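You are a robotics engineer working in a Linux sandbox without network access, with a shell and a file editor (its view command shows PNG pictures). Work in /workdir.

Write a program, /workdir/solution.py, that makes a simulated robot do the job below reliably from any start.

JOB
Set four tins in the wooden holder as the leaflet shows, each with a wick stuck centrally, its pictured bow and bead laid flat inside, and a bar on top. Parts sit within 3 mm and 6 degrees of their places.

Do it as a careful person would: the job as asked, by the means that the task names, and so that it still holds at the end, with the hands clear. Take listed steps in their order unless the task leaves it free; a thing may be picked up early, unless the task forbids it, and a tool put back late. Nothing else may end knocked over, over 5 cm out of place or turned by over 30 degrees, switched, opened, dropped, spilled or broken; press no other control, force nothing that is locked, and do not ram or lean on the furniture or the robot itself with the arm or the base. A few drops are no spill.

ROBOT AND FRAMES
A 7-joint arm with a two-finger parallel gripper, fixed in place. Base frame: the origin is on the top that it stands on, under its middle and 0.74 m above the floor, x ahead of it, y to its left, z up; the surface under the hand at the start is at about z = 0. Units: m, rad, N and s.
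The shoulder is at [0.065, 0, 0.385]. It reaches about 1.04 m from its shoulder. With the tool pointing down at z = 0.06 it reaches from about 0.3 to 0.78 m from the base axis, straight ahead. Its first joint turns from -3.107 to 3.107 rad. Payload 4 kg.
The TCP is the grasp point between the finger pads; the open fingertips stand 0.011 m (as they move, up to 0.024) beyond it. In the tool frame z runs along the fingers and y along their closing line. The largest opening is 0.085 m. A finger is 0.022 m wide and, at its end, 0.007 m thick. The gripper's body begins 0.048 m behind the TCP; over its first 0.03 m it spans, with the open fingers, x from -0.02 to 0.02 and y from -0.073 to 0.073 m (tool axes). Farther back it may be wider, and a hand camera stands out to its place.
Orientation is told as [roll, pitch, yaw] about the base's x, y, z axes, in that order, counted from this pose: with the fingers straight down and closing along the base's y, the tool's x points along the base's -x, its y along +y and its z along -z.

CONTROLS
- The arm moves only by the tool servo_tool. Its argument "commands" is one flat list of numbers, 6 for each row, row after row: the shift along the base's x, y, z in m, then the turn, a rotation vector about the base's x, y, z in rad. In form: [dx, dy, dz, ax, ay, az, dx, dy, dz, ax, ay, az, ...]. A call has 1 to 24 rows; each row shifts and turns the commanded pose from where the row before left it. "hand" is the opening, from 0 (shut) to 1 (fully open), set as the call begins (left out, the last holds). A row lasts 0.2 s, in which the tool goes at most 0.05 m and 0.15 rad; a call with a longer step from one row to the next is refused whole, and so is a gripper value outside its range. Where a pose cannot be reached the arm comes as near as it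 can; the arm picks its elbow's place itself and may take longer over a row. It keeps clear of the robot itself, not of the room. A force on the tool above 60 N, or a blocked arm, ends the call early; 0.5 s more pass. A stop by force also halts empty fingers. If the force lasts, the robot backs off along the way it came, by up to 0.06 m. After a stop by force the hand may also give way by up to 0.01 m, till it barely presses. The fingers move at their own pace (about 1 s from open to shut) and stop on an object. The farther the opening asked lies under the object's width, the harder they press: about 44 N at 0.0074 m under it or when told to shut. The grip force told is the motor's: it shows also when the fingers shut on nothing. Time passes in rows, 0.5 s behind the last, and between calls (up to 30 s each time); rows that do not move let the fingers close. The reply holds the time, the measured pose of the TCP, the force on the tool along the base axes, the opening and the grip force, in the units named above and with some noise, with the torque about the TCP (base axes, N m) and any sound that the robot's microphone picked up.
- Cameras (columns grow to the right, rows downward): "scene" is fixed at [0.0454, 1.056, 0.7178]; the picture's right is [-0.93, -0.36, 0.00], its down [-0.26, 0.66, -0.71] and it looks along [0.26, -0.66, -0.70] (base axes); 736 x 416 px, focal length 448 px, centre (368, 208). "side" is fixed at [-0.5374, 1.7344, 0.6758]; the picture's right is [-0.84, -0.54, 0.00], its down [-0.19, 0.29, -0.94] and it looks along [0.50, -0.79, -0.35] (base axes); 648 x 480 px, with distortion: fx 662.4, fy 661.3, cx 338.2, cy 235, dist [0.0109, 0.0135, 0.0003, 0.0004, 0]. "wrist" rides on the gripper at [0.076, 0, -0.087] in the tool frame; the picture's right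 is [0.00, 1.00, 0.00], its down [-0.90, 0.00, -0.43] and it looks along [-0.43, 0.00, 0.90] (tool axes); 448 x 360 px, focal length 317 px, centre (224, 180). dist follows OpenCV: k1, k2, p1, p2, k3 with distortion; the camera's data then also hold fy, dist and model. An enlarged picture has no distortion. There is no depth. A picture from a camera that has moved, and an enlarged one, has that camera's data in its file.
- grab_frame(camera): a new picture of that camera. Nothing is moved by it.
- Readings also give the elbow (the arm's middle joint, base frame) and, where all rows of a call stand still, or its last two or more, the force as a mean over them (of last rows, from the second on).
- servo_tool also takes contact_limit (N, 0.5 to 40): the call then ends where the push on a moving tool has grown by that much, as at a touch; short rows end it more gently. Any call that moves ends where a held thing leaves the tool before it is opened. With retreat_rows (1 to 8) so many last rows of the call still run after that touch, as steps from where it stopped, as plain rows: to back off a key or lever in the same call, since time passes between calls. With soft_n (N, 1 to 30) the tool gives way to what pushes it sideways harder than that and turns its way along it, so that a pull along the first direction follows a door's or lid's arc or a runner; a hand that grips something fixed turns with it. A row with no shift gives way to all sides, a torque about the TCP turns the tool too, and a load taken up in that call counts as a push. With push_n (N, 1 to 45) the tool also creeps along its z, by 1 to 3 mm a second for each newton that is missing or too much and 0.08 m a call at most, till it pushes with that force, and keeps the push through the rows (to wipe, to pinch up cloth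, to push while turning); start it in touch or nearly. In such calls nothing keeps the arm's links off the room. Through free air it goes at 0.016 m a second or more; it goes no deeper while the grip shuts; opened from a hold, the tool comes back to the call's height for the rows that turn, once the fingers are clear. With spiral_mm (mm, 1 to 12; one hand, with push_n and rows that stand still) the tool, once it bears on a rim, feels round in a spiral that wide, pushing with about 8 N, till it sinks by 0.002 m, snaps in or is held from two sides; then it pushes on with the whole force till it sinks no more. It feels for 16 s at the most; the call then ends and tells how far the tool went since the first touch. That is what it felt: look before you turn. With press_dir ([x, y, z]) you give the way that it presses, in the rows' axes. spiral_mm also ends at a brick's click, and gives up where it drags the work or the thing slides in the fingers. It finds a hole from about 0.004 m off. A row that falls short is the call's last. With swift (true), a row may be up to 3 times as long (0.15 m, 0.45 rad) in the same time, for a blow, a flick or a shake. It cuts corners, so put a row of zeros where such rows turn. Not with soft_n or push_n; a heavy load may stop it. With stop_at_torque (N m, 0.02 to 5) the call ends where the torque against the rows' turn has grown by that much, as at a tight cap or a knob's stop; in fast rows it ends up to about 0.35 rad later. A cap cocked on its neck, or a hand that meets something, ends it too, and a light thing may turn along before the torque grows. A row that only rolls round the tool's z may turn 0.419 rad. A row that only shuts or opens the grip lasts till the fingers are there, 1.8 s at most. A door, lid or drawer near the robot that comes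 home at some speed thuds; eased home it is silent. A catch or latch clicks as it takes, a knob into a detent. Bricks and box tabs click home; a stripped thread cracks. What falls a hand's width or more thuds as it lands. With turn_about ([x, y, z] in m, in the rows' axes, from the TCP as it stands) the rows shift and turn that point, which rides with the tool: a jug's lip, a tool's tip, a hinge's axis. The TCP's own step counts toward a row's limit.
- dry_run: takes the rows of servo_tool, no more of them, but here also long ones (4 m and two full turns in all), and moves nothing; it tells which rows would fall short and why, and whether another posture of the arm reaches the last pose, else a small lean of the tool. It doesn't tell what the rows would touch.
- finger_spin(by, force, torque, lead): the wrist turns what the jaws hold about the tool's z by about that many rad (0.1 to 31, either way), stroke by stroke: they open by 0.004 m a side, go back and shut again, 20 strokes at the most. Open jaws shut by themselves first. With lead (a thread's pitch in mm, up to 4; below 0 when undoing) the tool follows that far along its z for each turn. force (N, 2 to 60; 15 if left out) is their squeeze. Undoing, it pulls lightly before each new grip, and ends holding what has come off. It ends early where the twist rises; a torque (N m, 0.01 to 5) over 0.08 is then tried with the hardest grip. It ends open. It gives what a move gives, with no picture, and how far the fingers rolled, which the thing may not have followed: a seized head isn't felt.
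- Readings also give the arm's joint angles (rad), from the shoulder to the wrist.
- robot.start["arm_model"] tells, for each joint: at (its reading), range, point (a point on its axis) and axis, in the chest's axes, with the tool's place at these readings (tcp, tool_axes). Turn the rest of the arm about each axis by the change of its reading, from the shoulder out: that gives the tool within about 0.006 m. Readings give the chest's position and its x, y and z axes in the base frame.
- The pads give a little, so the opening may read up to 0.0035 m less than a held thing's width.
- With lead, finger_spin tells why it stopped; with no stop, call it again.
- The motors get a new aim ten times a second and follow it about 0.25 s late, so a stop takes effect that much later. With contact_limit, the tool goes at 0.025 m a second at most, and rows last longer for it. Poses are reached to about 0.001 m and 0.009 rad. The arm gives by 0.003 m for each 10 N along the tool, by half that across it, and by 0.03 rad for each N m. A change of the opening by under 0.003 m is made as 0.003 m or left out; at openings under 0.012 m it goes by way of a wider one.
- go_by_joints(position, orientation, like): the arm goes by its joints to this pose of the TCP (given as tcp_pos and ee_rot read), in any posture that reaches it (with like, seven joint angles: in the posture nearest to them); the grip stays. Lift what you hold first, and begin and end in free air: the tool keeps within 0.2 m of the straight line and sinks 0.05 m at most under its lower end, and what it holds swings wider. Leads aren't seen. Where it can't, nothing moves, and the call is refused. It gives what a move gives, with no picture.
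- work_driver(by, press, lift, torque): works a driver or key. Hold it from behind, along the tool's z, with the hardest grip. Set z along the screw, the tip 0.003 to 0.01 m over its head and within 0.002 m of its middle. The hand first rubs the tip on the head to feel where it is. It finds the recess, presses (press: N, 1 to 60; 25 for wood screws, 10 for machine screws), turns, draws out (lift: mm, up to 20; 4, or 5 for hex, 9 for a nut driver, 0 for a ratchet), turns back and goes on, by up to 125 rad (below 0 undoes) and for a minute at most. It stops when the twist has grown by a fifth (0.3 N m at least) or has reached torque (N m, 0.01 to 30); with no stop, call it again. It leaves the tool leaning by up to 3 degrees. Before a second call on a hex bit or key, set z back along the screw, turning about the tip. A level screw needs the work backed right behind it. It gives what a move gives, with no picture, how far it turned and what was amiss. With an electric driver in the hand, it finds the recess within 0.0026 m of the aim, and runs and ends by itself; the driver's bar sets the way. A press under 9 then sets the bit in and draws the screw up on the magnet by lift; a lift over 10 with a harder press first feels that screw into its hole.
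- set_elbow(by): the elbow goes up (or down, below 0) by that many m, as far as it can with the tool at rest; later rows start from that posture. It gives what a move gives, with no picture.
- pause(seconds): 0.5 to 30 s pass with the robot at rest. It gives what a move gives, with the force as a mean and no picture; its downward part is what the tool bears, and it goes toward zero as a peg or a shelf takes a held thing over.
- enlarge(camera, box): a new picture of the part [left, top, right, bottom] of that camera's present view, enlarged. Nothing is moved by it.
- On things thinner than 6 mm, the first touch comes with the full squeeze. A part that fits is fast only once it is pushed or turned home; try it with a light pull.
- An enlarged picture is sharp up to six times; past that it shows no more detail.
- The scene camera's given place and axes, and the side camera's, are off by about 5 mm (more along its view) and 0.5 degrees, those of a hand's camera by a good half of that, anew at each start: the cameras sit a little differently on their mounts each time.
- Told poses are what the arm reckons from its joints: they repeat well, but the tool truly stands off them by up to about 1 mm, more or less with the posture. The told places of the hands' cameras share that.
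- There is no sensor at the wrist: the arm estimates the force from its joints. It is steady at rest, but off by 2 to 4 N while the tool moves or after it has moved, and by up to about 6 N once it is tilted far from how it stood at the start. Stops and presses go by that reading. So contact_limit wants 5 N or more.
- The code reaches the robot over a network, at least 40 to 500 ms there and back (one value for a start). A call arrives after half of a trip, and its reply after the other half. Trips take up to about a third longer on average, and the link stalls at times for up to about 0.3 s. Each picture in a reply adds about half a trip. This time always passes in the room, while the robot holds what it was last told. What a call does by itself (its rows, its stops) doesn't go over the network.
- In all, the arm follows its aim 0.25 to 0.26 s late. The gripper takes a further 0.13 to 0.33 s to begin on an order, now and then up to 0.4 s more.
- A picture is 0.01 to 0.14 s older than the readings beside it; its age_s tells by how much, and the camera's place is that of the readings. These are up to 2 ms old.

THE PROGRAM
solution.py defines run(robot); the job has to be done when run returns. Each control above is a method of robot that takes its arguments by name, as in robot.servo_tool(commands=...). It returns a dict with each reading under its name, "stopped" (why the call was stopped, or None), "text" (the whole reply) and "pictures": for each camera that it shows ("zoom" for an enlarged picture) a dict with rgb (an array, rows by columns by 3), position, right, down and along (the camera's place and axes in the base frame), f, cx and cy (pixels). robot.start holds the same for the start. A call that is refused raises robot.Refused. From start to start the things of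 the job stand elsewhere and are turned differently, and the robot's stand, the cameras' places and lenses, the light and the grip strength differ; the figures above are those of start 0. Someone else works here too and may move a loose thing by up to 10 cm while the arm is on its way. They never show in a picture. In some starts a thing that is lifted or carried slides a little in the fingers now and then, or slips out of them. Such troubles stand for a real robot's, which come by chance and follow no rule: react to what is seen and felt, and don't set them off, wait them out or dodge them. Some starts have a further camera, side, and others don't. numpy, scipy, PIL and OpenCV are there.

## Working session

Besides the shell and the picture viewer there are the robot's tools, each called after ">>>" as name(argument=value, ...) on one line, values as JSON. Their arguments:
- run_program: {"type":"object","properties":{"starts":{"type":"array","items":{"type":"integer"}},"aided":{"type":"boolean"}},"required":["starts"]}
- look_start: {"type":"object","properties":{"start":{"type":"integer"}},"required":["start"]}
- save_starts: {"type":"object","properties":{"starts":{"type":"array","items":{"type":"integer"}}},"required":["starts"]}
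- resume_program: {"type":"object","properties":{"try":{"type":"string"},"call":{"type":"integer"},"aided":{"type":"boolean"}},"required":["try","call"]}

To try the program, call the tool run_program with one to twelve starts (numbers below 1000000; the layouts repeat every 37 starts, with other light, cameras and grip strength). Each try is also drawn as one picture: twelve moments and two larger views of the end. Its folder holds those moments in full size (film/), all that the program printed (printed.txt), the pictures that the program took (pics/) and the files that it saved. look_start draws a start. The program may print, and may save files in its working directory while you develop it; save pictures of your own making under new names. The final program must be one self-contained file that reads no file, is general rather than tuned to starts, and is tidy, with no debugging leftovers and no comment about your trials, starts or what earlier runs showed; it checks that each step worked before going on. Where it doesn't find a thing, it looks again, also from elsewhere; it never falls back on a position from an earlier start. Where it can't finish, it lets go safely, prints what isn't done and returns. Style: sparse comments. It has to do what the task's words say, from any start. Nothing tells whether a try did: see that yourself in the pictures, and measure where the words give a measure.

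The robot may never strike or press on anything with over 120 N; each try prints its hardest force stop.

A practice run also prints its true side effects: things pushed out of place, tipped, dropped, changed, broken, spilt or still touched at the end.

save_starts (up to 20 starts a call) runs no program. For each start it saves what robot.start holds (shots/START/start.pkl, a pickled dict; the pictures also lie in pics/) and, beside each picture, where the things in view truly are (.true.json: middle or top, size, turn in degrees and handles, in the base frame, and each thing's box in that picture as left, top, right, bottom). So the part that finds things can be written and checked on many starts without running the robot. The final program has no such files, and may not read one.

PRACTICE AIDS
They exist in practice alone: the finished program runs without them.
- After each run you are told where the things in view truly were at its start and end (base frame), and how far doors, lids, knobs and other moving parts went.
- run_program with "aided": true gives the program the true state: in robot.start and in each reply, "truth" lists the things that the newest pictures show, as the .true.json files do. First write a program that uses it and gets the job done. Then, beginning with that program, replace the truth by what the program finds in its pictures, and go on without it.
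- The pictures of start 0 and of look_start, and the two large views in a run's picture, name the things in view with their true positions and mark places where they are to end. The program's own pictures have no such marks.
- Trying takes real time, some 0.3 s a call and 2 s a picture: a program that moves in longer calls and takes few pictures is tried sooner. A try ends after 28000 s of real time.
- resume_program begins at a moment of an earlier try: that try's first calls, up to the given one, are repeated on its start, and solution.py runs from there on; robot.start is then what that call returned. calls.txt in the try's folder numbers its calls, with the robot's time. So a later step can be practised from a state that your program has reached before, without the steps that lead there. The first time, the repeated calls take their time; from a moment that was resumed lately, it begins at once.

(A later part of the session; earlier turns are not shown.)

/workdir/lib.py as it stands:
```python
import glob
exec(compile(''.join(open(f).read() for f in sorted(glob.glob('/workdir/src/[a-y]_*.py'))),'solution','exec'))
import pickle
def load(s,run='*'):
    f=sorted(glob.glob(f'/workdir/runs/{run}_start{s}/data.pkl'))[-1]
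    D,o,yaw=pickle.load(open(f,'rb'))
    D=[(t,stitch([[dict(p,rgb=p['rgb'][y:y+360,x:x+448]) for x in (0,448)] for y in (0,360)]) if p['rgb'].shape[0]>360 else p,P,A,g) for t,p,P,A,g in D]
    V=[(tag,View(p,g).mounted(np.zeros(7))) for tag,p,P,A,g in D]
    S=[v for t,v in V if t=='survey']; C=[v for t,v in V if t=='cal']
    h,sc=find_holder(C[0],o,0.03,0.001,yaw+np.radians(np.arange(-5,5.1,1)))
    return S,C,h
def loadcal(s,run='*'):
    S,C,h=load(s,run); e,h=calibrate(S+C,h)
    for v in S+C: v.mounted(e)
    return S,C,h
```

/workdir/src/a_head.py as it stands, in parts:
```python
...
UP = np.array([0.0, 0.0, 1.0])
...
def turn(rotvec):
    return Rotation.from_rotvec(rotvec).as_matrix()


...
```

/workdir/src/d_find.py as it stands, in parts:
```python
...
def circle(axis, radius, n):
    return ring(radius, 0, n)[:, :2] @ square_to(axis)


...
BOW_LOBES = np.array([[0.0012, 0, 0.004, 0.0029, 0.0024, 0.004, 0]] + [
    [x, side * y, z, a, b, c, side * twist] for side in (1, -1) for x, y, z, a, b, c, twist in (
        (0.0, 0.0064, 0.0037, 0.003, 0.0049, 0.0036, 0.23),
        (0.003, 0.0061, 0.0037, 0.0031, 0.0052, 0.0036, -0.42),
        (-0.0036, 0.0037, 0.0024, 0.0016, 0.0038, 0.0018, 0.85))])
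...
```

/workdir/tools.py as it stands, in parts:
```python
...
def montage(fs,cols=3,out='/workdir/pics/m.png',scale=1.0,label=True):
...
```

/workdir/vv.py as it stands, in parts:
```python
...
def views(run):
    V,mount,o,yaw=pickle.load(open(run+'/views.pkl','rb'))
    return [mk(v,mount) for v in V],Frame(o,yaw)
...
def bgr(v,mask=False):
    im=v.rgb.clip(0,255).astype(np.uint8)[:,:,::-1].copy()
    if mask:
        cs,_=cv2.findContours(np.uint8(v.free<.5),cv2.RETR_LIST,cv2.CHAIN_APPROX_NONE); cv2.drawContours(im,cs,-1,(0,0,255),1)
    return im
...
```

View /workdir/pics/m.png

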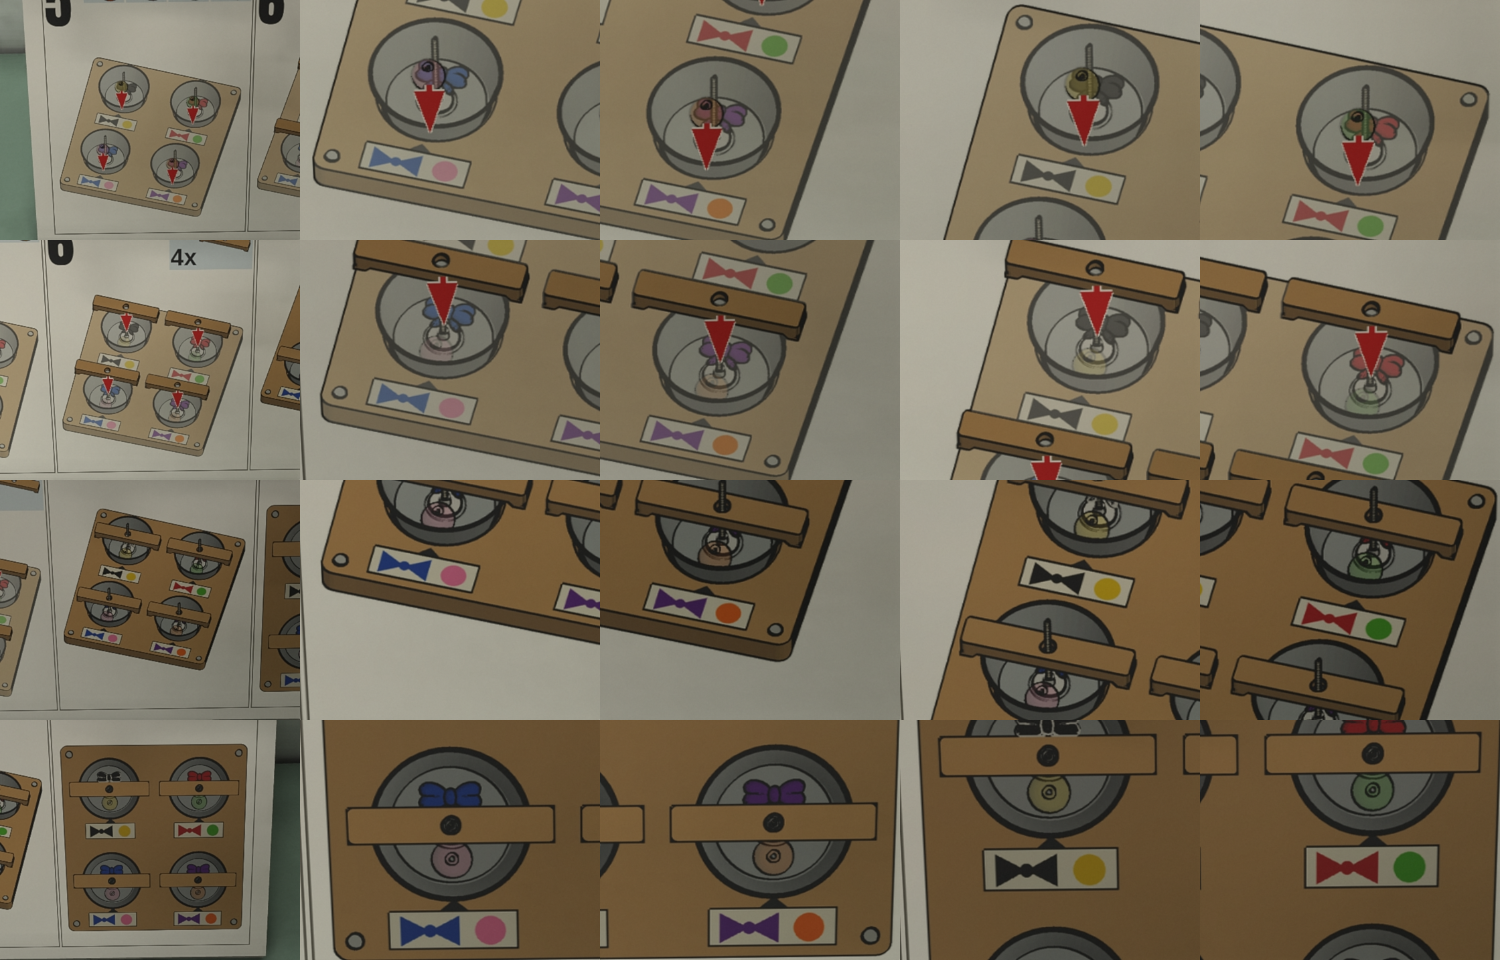

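```bash
cd /workdir && python - <<E
from vv import *
V,h=views('runs/031_start0')
im=bgr(V[9])[::-1,::-1]
a=cv2.resize(im[90:310,140:370],None,fx=5,fy=5,interpolation=cv2.INTER_CUBIC)
a=np.clip((a.astype(float)-20)*2.1,0,255).astype(np.uint8)
cv2.imwrite('pics/m.png',a)
E
```

```text
(no output)
```

View /workdir/pics/m.png

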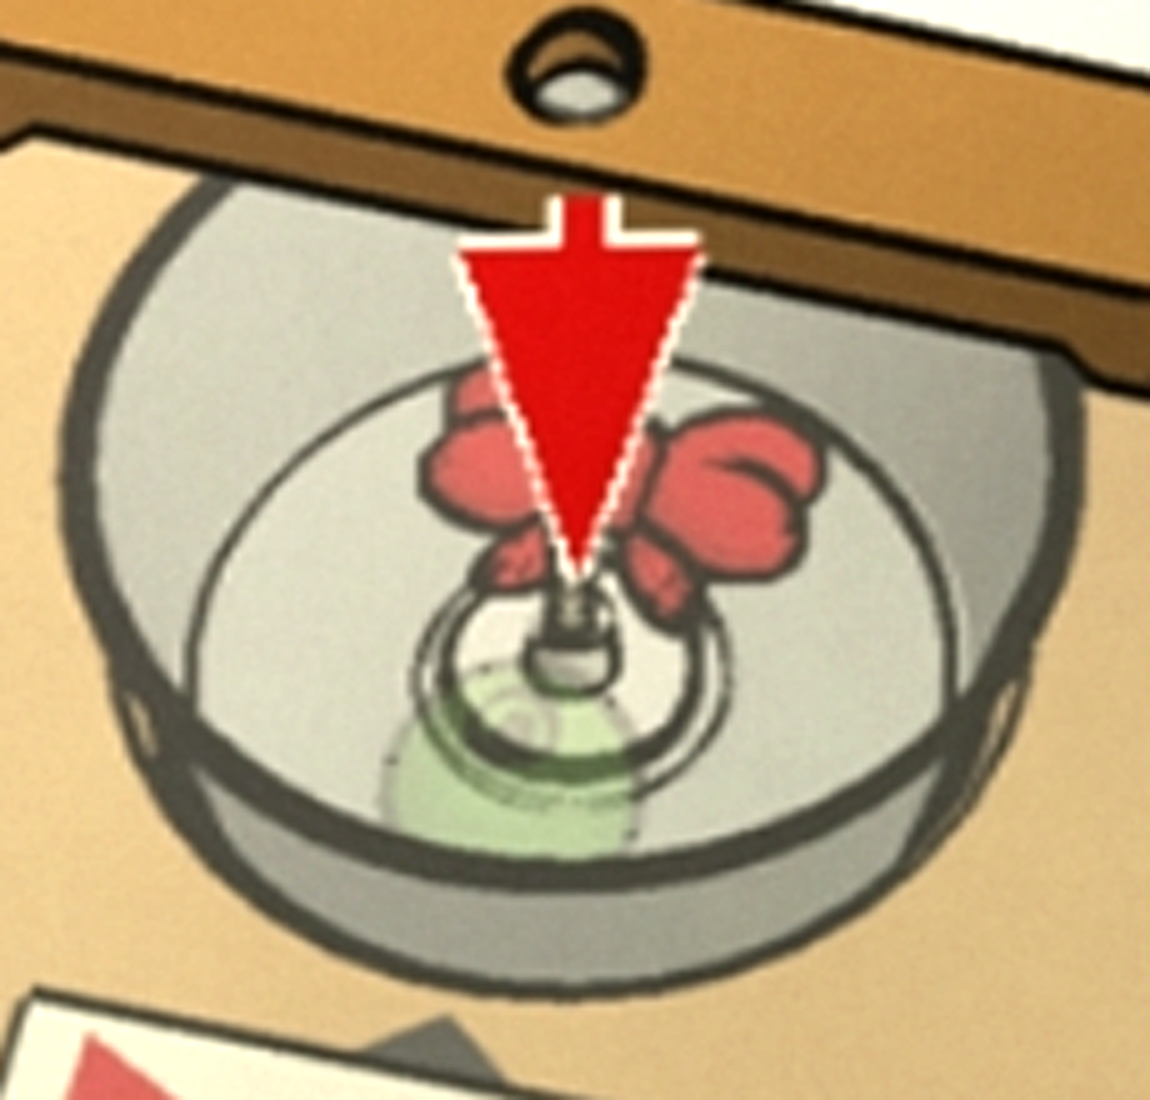

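```bash
cd /workdir && cp pics/m.png pics/leaf6.png && python - <<E
from vv import *
a=cv2.imread('pics/leaf6.png'); g=cv2.GaussianBlur(a.max(2).astype(np.float32),(0,0),2)
def proj(P,x):
    cx,cy,s,el,az,ro=x
    r=P[...,0]*np.cos(az)+P[...,1]*np.sin(az); d=-P[...,0]*np.sin(az)+P[...,1]*np.cos(az)
    u,v=s*r,-s*(d*np.sin(el)+P[...,2]*np.cos(el))
    return np.stack([cx+u*np.cos(ro)-v*np.sin(ro),cy+u*np.sin(ro)+v*np.cos(ro)],-1)
def val(p): return cv2.remap(g,p.astype(np.float32)[None],None,cv2.INTER_LINEAR)[0]
def arc(r,z,a0,a1,n=30): t=np.radians(np.linspace(a0,a1,n)); return np.c_[r*np.cos(t),r*np.sin(t),np.full(n,z)]
az=np.radians(14.6)
def cost(y):
    x=[y[0],y[1],y[2],y[3],az,y[4]]
    P=np.vstack([arc(22.1,0,125,195),arc(22.1,0,15,50),arc(22.1,0,80,90,6),arc(y[5],23.8,160,385,60)])
    return cv2.remap(gg,proj(P,x).astype(np.float32)[None],None,cv2.INTER_LINEAR).mean()
y=np.array([572,672,17.2,0.99,0,28.6])
for sg in (8,5,3):
    gg=cv2.GaussianBlur(g,(0,0),sg)
    y=minimize(cost,y,method='Nelder-Mead',options=dict(initial_simplex=np.vstack([y,y+np.diag([4,4,.2,.02,.01,.2])]),maxiter=3000,xatol=1e-3,fatol=1e-3)).x
print(y,np.degrees(y[3])); x=[y[0],y[1],y[2],y[3],az,y[4]]
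eye=np.array([np.sin(az)*np.cos(x[3]),-np.cos(az)*np.cos(x[3]),np.sin(x[3])])
ims=[]
for name,z0,t in(('flat',0,0),('raised',1.0,0),('tilt',0,7.5)):
    im=a.copy()
    for P in (arc(22.1,0,0,360,80),arc(9,0,0,360,40),arc(7.5,1.4,0,360,40)):
        for q in proj(P,x): cv2.circle(im,tuple(q.round().astype(int)),2,(255,0,0),-1)
    R=turn([-np.radians(t),0,0]); piv=np.array([0,9.35+5.9,0])
    for l in BOW_LOBES*np.r_[[1000]*6,1]:
        M=R@turn(UP*(np.pi/2+l[6]))*l[3:6]; c=piv+R@(np.array([-l[1],9.35+l[0],l[2]])-piv)+z0*UP
        e=np.linalg.solve(M,eye); P=c+circle(e/np.linalg.norm(e),1.0,40)@M.T
        for q in proj(P,x): cv2.circle(im,tuple(q.round().astype(int)),2,(0,255,0),-1)
    im=im[330:820,380:880]; cv2.putText(im,name,(5,25),0,.8,(0,0,0),2); ims.append(im)
montage(ims,3)
E
```

```text
[573.67 678.7   17.24   1.02  -0.03  28.51] 58.342372927497756
```

View /workdir/pics/m.png

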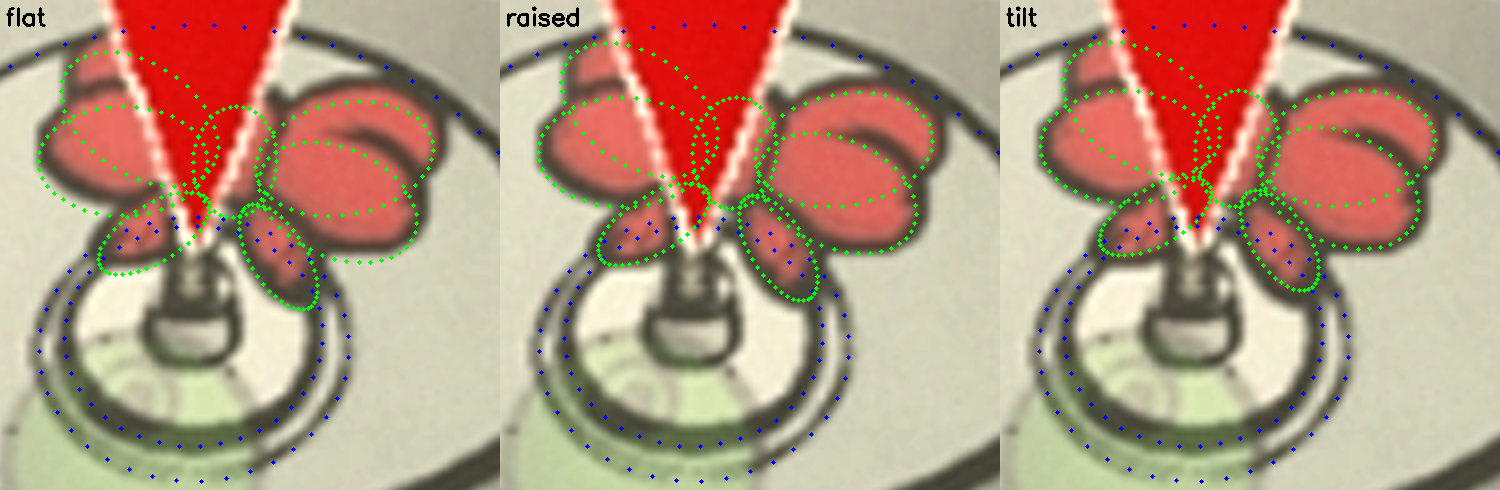

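```bash
cd /workdir && ./lg 029 0 | grep -E "TOP"; python - <<E
from vv import *
V,h=views('runs/031_start0')
ims=[]
for k in (16,17,19):
    im=bgr(V[k])[::-1,::-1]
    ims.append(np.clip((cv2.resize(im,None,fx=2,fy=2,interpolation=cv2.INTER_CUBIC).astype(float)-10)*2.3,0,255).astype(np.uint8))
cv2.imwrite('pics/m.png',np.hstack([ims[0][60:560,130:790],ims[1][60:560,190:850]]))
E
```

```text
701s TOP tin [-45.92 42.94] -0.0 0.21 TRUE [-46.88 42.5 19. ] yaw 12 tilt 0
701s TOP wick [-45.14 42.75] -0.0 1.0 TRUE [-45.88 42.5 35. ] yaw -13 tilt 0
701s TOP bow [-35.9 42.99] -0.3 0.89 TRUE [-35.88 42.49 13. ] yaw -0 tilt 7
751s TOP tin [46.23 42.31] -0.0 0.17 TRUE [45.12 42.46 19. ] yaw 83 tilt 0
751s TOP wick [47.06 42.41] -0.0 1.0 TRUE [46.12 42.46 35. ] yaw 175 tilt 0
751s TOP bow [56.76 42.37] 1.2 0.96 TRUE [57.12 42.45 13. ] yaw 1 tilt 7
813s TOP tin [ 46.34 -43.3 ] -0.0 0.17 TRUE [ 46.09 -43.54 19. ] yaw -53 tilt 0
813s TOP wick [ 47.02 -43.72] -0.0 1.0 TRUE [ 46.09 -43.54 35. ] yaw -53 tilt 0
813s TOP bow [ 59.83 -43.61] 4.4 0.87 TRUE [ 60.09 -43.55 13. ] yaw 4 tilt 0
```

View /workdir/pics/m.png

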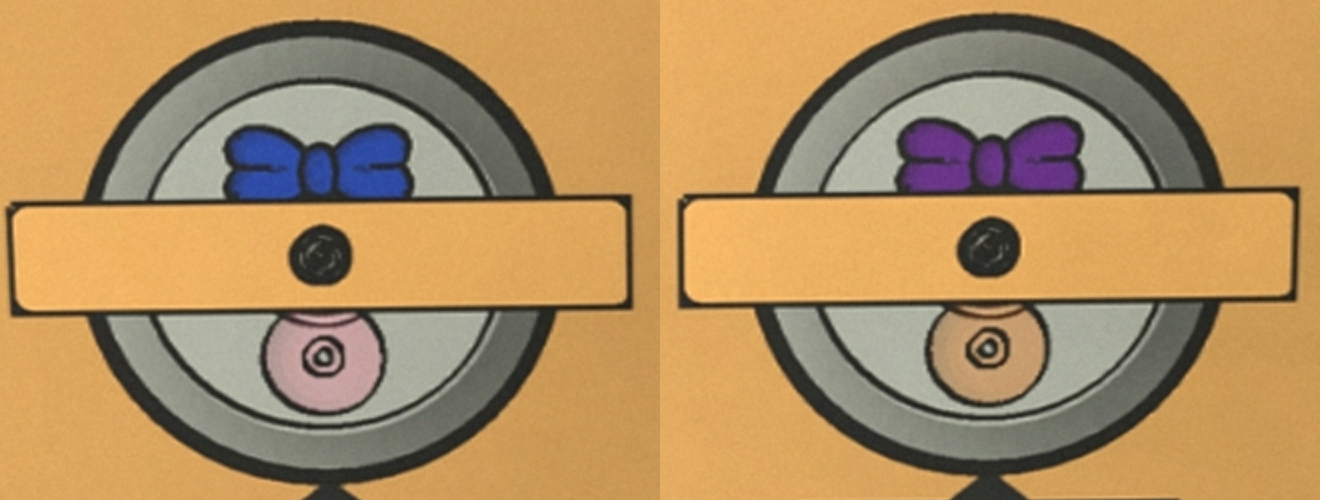

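```bash
cd /workdir && wc -l src/* && cat src/a_head.py src/b_hand.py
```

```text
  104 src/a_head.py
  192 src/b_hand.py
  177 src/c_view.py
  433 src/d_find.py
  178 src/e_world.py
  121 src/f_grips.py
  587 src/g_job.py
    8 src/z_run.py
 1800 total
"""Sets four candle tins in their holder, each with a wick, a bow, a bead and a bar."""
import itertools
from dataclasses import dataclass, field, replace
from functools import cached_property

import cv2
import numpy as np
from scipy import ndimage
from scipy.optimize import least_squares, minimize
from scipy.spatial import cKDTree
from scipy.spatial.transform import Rotation

UP = np.array([0.0, 0.0, 1.0])

# Sizes in metres. The holder's x runs from a label to its pocket, its y along the bars.
HOLDER_LOW, HOLDER_HIGH, HOLDER_TOP = np.array([-0.099, -0.0885]), np.array([0.0885, 0.0885]), 0.014
POCKETS = np.array([[-0.046, 0.043], [0.046, 0.043], [0.046, -0.043], [-0.046, -0.043]])
POCKET_R, POCKET_FLOOR = 0.026, 0.006
LABELS, LABEL_HALF = POCKETS + [-0.041, 0.0], np.array([0.0076, 0.024])
DISCS, SYMBOLS = LABELS + [0.0, -0.0134], LABELS + [0.0, 0.0091]
TIN_R, TIN_FOOT_R, TIN_H, TIN_FLOOR = 0.029, 0.023, 0.026, 0.002
WICK_H, TAB_R, STEM_R = 0.054, 0.0075, 0.00115
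BAR_HALF, BAR_H = np.array([0.038, 0.007]), 0.011
BEAD_R, BEAD_MID = 0.0074, 0.007
BOW_HALF, BOW_H = np.array([0.0065, 0.0115]), 0.008


class Trouble(Exception):
    """A step did not work out."""


def unit(angle):
    return np.array([np.cos(angle), np.sin(angle), 0.0])


def wrap(angle):
    return (angle + np.pi) % (2 * np.pi) - np.pi


def heading(v):
    return np.arctan2(v[1], v[0])


def turn(rotvec):
    return Rotation.from_rotvec(rotvec).as_matrix()


def at_height(p, z):
    return np.array([p[0], p[1], z])


def apart(a, b):
    return float(np.hypot(a[0] - b[0], a[1] - b[1]))


def ring(radius, z, n=36):
    a = np.arange(n) * 2 * np.pi / n
    return np.column_stack([radius * np.cos(a), radius * np.sin(a), np.full(n, z)])


def corners(low, high):
    return np.array(list(itertools.product(*zip(low, high))), float)


def lattice(low, high, step):
    axes = [np.linspace(a, b, int(np.ceil((b - a) / step)) + 1) for a, b in zip(low, high)]
    return np.stack(np.meshgrid(*axes), -1).reshape(-1, len(axes))


@dataclass
class Frame:
    """A place and a heading on the bench."""
    origin: np.ndarray
    yaw: float = 0.0

    def out(self, local, z=0.0):
        local = np.asarray(local, float)
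        return (at_height(self.origin, z) + local[..., :1] * unit(self.yaw)
                + local[..., 1:2] * unit(self.yaw + np.pi / 2))

    def into(self, points):
        d = np.asarray(points)[..., :2] - self.origin[:2]
        return np.stack([d @ unit(self.yaw)[:2], d @ unit(self.yaw + np.pi / 2)[:2]], -1)


class Grid:
    """A square raster about the origin of a frame; columns follow its x and rows its y."""

    def __init__(self, frame, half, step):
        self.frame, self.step, self.mid = frame, step, int(round(half / step))
        axis = np.arange(-self.mid, self.mid + 1) * step
        self.local = np.stack(np.meshgrid(axis, axis), -1)
        self.shape = self.local.shape[:2]

    def points(self, z):
        return self.frame.out(self.local, z)

    def place(self, col, row, z=0.0):
        return self.frame.out((np.array([col, row]) - self.mid) * self.step, z)

    def cell(self, points):
        return self.frame.into(points) / self.step + self.mid


# ---------------------------------------------------------------- the hand and the arm

CAMERA_AT, CAMERA_TILT = np.array([0.076, 0.0, -0.0857]), 0.445
CAMERA_AXES = np.array([[0, 1, 0], [-np.cos(CAMERA_TILT), 0, -np.sin(CAMERA_TILT)],
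                        [-np.sin(CAMERA_TILT), 0, np.cos(CAMERA_TILT)]])
SHOULDER, WRIST_TO_TCP = np.array([0.06, 0.0, 0.385]), 0.3095
FULL_GAP, PAD_HALF = 0.085, 0.011


@dataclass
class Pose:
    """The TCP and the tool's axes (columns: camera side, closing line, fingers)."""
    p: np.ndarray
    axes: np.ndarray

    def out(self, local):
        return self.p + np.asarray(local) @ self.axes.T

    def into(self, points):
        return (np.asarray(points) - self.p) @ self.axes

    def moved(self, shift):
        return Pose(self.p + shift, self.axes)

    def backed(self, distance):
        return self.moved(-distance * self.axes[:, 2])

    @property
    def wrist(self):
        return self.p - WRIST_TO_TCP * self.axes[:, 2] - SHOULDER

    @property
    def tilt(self):
        axis = np.cross(UP, -self.axes[:, 2])
        return axis / max(np.linalg.norm(axis), 1e-9) * np.arccos(np.clip(-self.axes[2, 2], -1, 1))

    @property
    def twist(self):
        """How far the camera is turned from pointing away from the robot."""
        return wrap(heading(turn(-self.tilt) @ self.axes[:, 0]) - heading(self.wrist))


def tool_axes(side, lean=0.0, toward=0.0):
    """The camera to the heading `side`, the top of the hand leaning to the heading `toward`."""
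    upright = np.column_stack([unit(side), unit(side - np.pi / 2), -UP])
    return turn(lean * np.cross(UP, unit(toward))) @ upright


def tip_reach(gap):
    """How far the fingertips stand beyond the TCP."""
    return np.sqrt(0.0575 ** 2 - (gap / 2 - 0.0055) ** 2) - 0.033


def finger_boxes(gap):
    tip, y = tip_reach(gap), gap / 2
    one = [((-PAD_HALF, y, tip - 0.04), (PAD_HALF, y + 0.0075, tip)),
           ((-0.008, y, tip - 0.03), (0.008, y + 0.0135, tip - 0.008)),
           ((-0.0195, y - 0.004, tip - 0.06), (0.0195, y + 0.03, tip - 0.032))]
    other = [((low[0], -high[1], low[2]), (high[0], -low[1], high[2])) for low, high in one]
    return one + other


def body_boxes(gap):
    half = 0.058 + 0.18 * gap
    return [((-0.022, -half, -0.085), (0.022, half, -0.045)),
            ((-0.046, -0.046, -0.35), (0.046, 0.046, -0.07)),
            ((0.03, -0.025, -0.125), (0.105, 0.025, -0.068)),
            ((0.03, -0.047, -0.21), (0.085, 0.047, -0.15)),
            ((-0.075, -0.025, -0.11), (-0.03, 0.025, -0.055))]


def lowest(pose, boxes):
    return min(pose.out(corners(low, high))[:, 2].min() for low, high in boxes)


def camera_pose(target, distance, side, slant):
    """The pose from which the camera looks at a target; with slant 0 it looks straight down."""
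    axes = tool_axes(side, CAMERA_TILT + slant, side + np.pi)
    return Pose(target - axes @ (distance * CAMERA_AXES[2] + CAMERA_AT), axes)


def within_reach(pose):
    wrist = pose.wrist
    span = np.linalg.norm(wrist)
    if span > 0.725 or np.hypot(*wrist[:2]) < 0.252 or abs(pose.twist) > 2.75:
        return False
    upper, fore = 0.4207, 0.3144
    slope = np.arccos(wrist[2] / span) + np.arccos((fore ** 2 + span ** 2 - upper ** 2) / (2 * fore * span))
    forearm = np.sin(slope) * unit(heading(wrist)) + np.cos(slope) * UP
    return forearm @ pose.axes[:, 2] > np.cos(1.95)


def sweep(start, twist, goal):
    """Poses from start to goal that go round the robot and spare the last joint its stop."""
    a, b = start.wrist, goal.wrist
    swing = wrap(heading(b) - heading(a))
    size = max(np.linalg.norm(goal.p - start.p) / 0.035, np.linalg.norm(b - a) / 0.04, abs(swing) / 0.1,
               np.hypot(goal.twist - twist + swing, np.linalg.norm(goal.tilt - start.tilt)) / 0.12)
    poses = []
    for s in np.linspace(0, 1, int(size) + 2)[1:]:
        bearing = heading(a) + s * swing
        axes = turn(start.tilt + s * (goal.tilt - start.tilt)) @ tool_axes(bearing + twist + s * (goal.twist - twist))
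        out = (1 - s) * np.hypot(*a[:2]) + s * np.hypot(*b[:2])
        p = SHOULDER + out * unit(bearing) + WRIST_TO_TCP * axes[:, 2]
        poses.append(Pose(at_height(p, start.p[2] + s * (goal.p[2] - start.p[2])), axes))
    return poses


def line(start, goal, step=0.03):
    spin = Rotation.from_matrix(goal.axes @ start.axes.T).as_rotvec()
    n = int(max(np.linalg.norm(goal.p - start.p) / step, np.linalg.norm(spin) / 0.12)) + 1
    return [Pose(start.p + (goal.p - start.p) * k / n, turn(spin * k / n) @ start.axes) for k in range(1, n + 1)]


def rows_of(start, poses):
    rows = []
    for a, b in zip([start] + poses, poses):
        for c in line(a, b, 0.048):
            rows.append([*(c.p - a.p), *Rotation.from_matrix(c.axes @ a.axes.T).as_rotvec()])
            a = c
    return rows


class Arm:
    def __init__(self, robot):
        self.robot, self.level = robot, 0.0
        self.note(robot.start)

    def note(self, reply):
        self.reply, self.gap = reply, reply["finger_gap"]
        axes = Rotation.from_euler("xyz", reply["ee_rot"]).as_matrix() @ np.diag([-1.0, 1.0, -1.0])
        self.pose = Pose(np.array(reply["tcp_pos"]) - self.level * UP, axes)
        self.force = np.array(reply["wrist_force"], float)
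        return reply["stopped"]

    @property
    def twist(self):
        q = self.reply["joint angles"]
        wound = q[6] + q[4] * np.cos(q[5])
        return wound + wrap(self.pose.twist - wound)

    def send(self, rows, **options):
        """Runs the rows; tells why they were stopped, or None."""
        for k in range(0, len(rows), 24):
            commands = [float(x) for row in rows[k:k + 24] for x in row]
            stopped = self.note(self.robot.servo_tool(commands=commands, **options))
            if stopped:
                return stopped
        return None

    def follow(self, poses, **options):
        return self.send(rows_of(self.pose, poses) + [[0.0] * 6], **options)

    def shift(self, by, step=0.02, **options):
        n = int(np.linalg.norm(by) / step) + 1
        return self.send([[*(np.asarray(by) / n), 0.0, 0.0, 0.0]] * n, **options)

    def rest(self, rows=2):
        return self.send([[0.0] * 6] * rows)

    def open_to(self, gap):
        return self.send([[0.0] * 6], hand=float(np.clip(gap / FULL_GAP, 0, 1)))

    def settle(self, goal, tolerance=0.0005):
        """Works off what is left between the TCP and its goal."""
        for _ in range(4):
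            miss = goal.p - self.pose.p
            if np.linalg.norm(miss) < tolerance:
                break
            stopped = self.shift(0.6 * miss)
            if stopped:
                return stopped
        return None

    def raise_elbow(self):
        aside = (np.array(self.reply["elbow"]) - SHOULDER) @ unit(heading(self.pose.wrist) + np.pi / 2)
        if abs(aside) > 0.1:
            try:
                self.note(self.robot.set_elbow(by=0.1))
            except self.robot.Refused:
                pass

    def can_follow(self, poses):
        keep = sorted(set(np.linspace(0, len(poses) - 1, 12).round().astype(int)))
        poses = [self.pose] + [poses[k] for k in keep]
        rows = [[*(b.p - a.p), *Rotation.from_matrix(b.axes @ a.axes.T).as_rotvec()] for a, b in zip(poses, poses[1:])]
        try:
            return "fall short" not in self.robot.dry_run(commands=[float(x) for row in rows for x in row])["text"]
        except self.robot.Refused:
            return False
```

```bash
cd /workdir && cat src/c_view.py
```

```text
# ---------------------------------------------------------------- pictures

class View:
    """A picture with its camera; for the hand's camera also the opening of the fingers."""

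    def __init__(self, picture, gap=None):
        self.rgb = np.asarray(picture["rgb"], np.float32)
        self.told = np.array(picture["position"], float), np.array([picture[k] for k in ("right", "down", "along")], float)
        self.position, self.axes = self.told
        self.f, self.centre = picture["f"], np.array([picture["cx"], picture["cy"]]) - 0.5
        self.gap = gap
        self.free = np.ones(self.rgb.shape[:2], np.float32)

    def mounted(self, error):
        """Allows for the camera sitting off its told place, and masks the fingers and the robot's stand."""
        position, axes = self.told[0] - error[6] * UP, self.told[1]
        self.position, self.axes = position + error[:3] @ axes, turn(error[3:6]).T @ axes
        tool = Pose(position - axes.T @ CAMERA_AXES @ CAMERA_AT, axes.T @ CAMERA_AXES)
        self.free[:] = 1
        for low, high in finger_boxes(self.gap):
            self.free[self.outline(tool.out(corners(low, high)))] = 0
        stand = corners(*STAND)
        if ((stand - self.position) @ self.axes[2]).min() > 0.02:
            self.free[self.outline(stand)] = 0
        return self

    def project(self, points):
        d = (np.asarray(points) - self.position) @ self.axes.T
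        return self.centre + self.f * d[..., :2] / np.maximum(d[..., 2:], 1e-3)

    def ray_to(self, pixel, z):
        ray = np.append((np.asarray(pixel) - self.centre) / self.f, 1.0) @ self.axes
        return self.position + ray * (z - self.position[2]) / ray[2]

    def scale(self, point):
        """Pixels to the metre at a point."""
        return self.f / max((point - self.position) @ self.axes[2], 1e-3)

    def outline(self, points):
        hull = cv2.convexHull(np.clip(self.project(points) * 8, -2e5, 2e5).astype(np.int32))
        return cv2.fillConvexPoly(np.zeros(self.free.shape, np.uint8), hull, 1, shift=3) > 0

    def sample(self, points, image=None):
        image = self.rgb if image is None else image
        pixels = np.clip(self.project(points), -9, 9e3).astype(np.float32)
        flat = pixels.reshape(-1, pixels.shape[-2], 2)
        values = cv2.remap(np.asarray(image, np.float32), flat, None, cv2.INTER_LINEAR)
        return values.reshape(pixels.shape[:-1] + image.shape[2:])

    def sees(self, points):
        return self.sample(points, self.free) > 0.99

    def warp(self, grid, z, image):
        """The image laid on a level grid at the height z."""
        first, across, down = grid.place(0, 0, z), grid.place(1, 0, z), grid.place(0, 1, z)
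        lens = np.array([[self.f, 0, self.centre[0]], [0, self.f, self.centre[1]], [0, 0, 1]])
        matrix = lens @ self.axes @ np.column_stack([across - first, down - first, first - self.position])
        return cv2.warpPerspective(np.asarray(image, np.float32), matrix, grid.shape[::-1],
                                   flags=cv2.INTER_LINEAR | cv2.WARP_INVERSE_MAP)

    @cached_property
    def tone(self):
        """Brightness and two colour ratios, as logarithms: shade and exposure change only the first."""
        r, g, b = np.moveaxis(np.log(cv2.GaussianBlur(self.rgb, (0, 0), 0.7) + 10), -1, 0)
        return np.dstack([(r + g + b) / 3, r - g, b - g])


def stitch(tiles):
    """One picture from two rows of two, with their exposures evened out."""
    def join(a, b):
        gain = np.median((a[:, -1].sum(-1) + 10) / (b[:, 0].sum(-1) + 10))
        return np.hstack([a / np.sqrt(gain), b * np.sqrt(gain)])

    upper, lower = (join(*(np.float32(tile["rgb"]) for tile in row)).swapaxes(0, 1) for row in tiles)
    return dict(tiles[0][0], rgb=np.ascontiguousarray(join(upper, lower).swapaxes(0, 1)))


def mosaic(views, grid, z, measure):
    """The mean of measure(view) over the views that see each cell, and their number."""
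    total, count = 0.0, 0.0
    for view in views:
        seen = view.warp(grid, z, view.free) > 0.99
        values = view.warp(grid, z, measure(view))
        total, count = total + values * (seen if values.ndim == 2 else seen[..., None]), count + seen
    return np.float32(total / np.maximum(count if total.ndim == 2 else count[..., None], 1)), count


def ramp(x, low, high):
    return np.clip((x - low) / (high - low), 0, 1)


def warmth(rgb):
    return (rgb[..., 0] - rgb[..., 2]) / (rgb.sum(-1) + 30)


def holder_pattern(local):
    wood = np.all((local > HOLDER_LOW) & (local < HOLDER_HIGH), -1)
    for label in LABELS:
        wood &= ~np.all(abs(local - label) < LABEL_HALF, -1)
    return wood.astype(np.float32)


def find_holder(view, about, half, step, yaws):
    """The best match of the wooden block with its four labels, and how good it is."""
    grid = Grid(Frame(about), half + 0.125, step)
    points = grid.points(HOLDER_TOP)
    image = warmth(view.sample(points))
    seen = view.sees(points)
    image = np.where(seen, image, np.median(image[seen]) if seen.any() else 0).astype(np.float32)
    patch = Grid(Frame(np.zeros(3)), 0.125, step)
    best = (0.0, None)
    for yaw in yaws:
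        pattern = cv2.GaussianBlur(holder_pattern(Frame(np.zeros(3), yaw).into(patch.points(0))), (0, 0), 0.7)
        _, score, _, (col, row) = cv2.minMaxLoc(cv2.matchTemplate(image, pattern, cv2.TM_CCOEFF_NORMED))
        if score > best[0]:
            best = (score, Frame(grid.place(col + patch.mid, row + patch.mid), yaw))
    return best[1], best[0]


def peak(scores):
    """The place of the highest score, between the cells, as (column, row), and that score."""
    _, top, _, (col, row) = cv2.minMaxLoc(scores)
    place = np.array([col, row], float)
    if 0 < col < scores.shape[1] - 1 and 0 < row < scores.shape[0] - 1:
        for k, (a, b) in enumerate((scores[row, [col - 1, col + 1]], scores[[row - 1, row + 1], col])):
            place[k] += 0.5 * (b - a) / max(2 * top - a - b, 1e-9)
    return place, top


def label_ink(local):
    """Masks of the bead's disc and of the bow's symbol on a label."""
    disc = np.linalg.norm(local - (DISCS - LABELS)[0], axis=-1) < 0.0058
    across, along = np.moveaxis(abs(local - (SYMBOLS - LABELS)[0]), -1, 0)
    return disc, (along < 0.0113) & (across < np.maximum(0.0016, 0.52 * along))


def find_label(view, holder, k):
    """The pixel at the middle of a label, or None."""
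    grid = Grid(Frame(holder.out(LABELS[k]), holder.yaw), 0.036, 0.0003)
    points = grid.points(HOLDER_TOP)
    paper = np.all(abs(grid.local) < LABEL_HALF, -1)
    if not view.sees(points)[np.all(abs(grid.local) < LABEL_HALF + 0.005, -1)].all():
        return None
    rgb = view.sample(points)
    white = np.percentile(rgb[paper], 85, axis=0)
    image = np.clip(((rgb / white).min(-1) - 0.6) / 0.35, 0, 1).astype(np.float32)
    disc, symbol = label_ink(grid.local)
    half = np.round((LABEL_HALF + 0.002) / grid.step).astype(int)
    pattern = cv2.GaussianBlur((paper & ~disc & ~symbol).astype(np.float32), (0, 0), 1.5)
    pattern = pattern[grid.mid - half[1]:grid.mid + half[1] + 1, grid.mid - half[0]:grid.mid + half[0] + 1]
    place, score = peak(cv2.matchTemplate(image, pattern, cv2.TM_CCOEFF_NORMED))
    return view.project(grid.place(*(place + half), HOLDER_TOP)) if score > 0.65 else None


def calibrate(views, holder):
    """From the labels: the hand camera's mounting error with the bench's height, and the holder's frame."""
    sights = [(view, k, find_label(view, holder, k)) for view in views for k in range(4)]
    sights = [sight for sight in sights if sight[2] is not None]
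    if len(sights) < 14:
        raise Trouble("the holder's labels were not seen often enough")

    def misses(x):
        labels = Frame(x[6:9], x[9]).out(LABELS, HOLDER_TOP + x[8])
        camera_turn, out = turn(x[3:6]), []
        for view, k, pixel in sights:
            position, axes = view.told
            d = ((labels[k] - position) @ axes.T - x[:3]) @ camera_turn
            out.append((view.centre + view.f * d[:2] / d[2] - pixel) * d[2] / view.f / 0.0004)
        return np.concatenate(out + [x[:3] / 0.006, x[3:6] / 0.01, x[8:9] / 0.002])

    fit = least_squares(misses, np.r_[np.zeros(6), holder.origin[:2], 0.0, holder.yaw], loss="soft_l1", x_scale=0.001)
    spread = 0.0004 * np.median(abs(fit.fun[:-7]))
    if spread > 0.001:
        raise Trouble("the hand's camera could not be calibrated")
    return np.append(fit.x[:6], fit.x[8]), Frame(at_height(fit.x[6:8], 0.0), fit.x[9])
```

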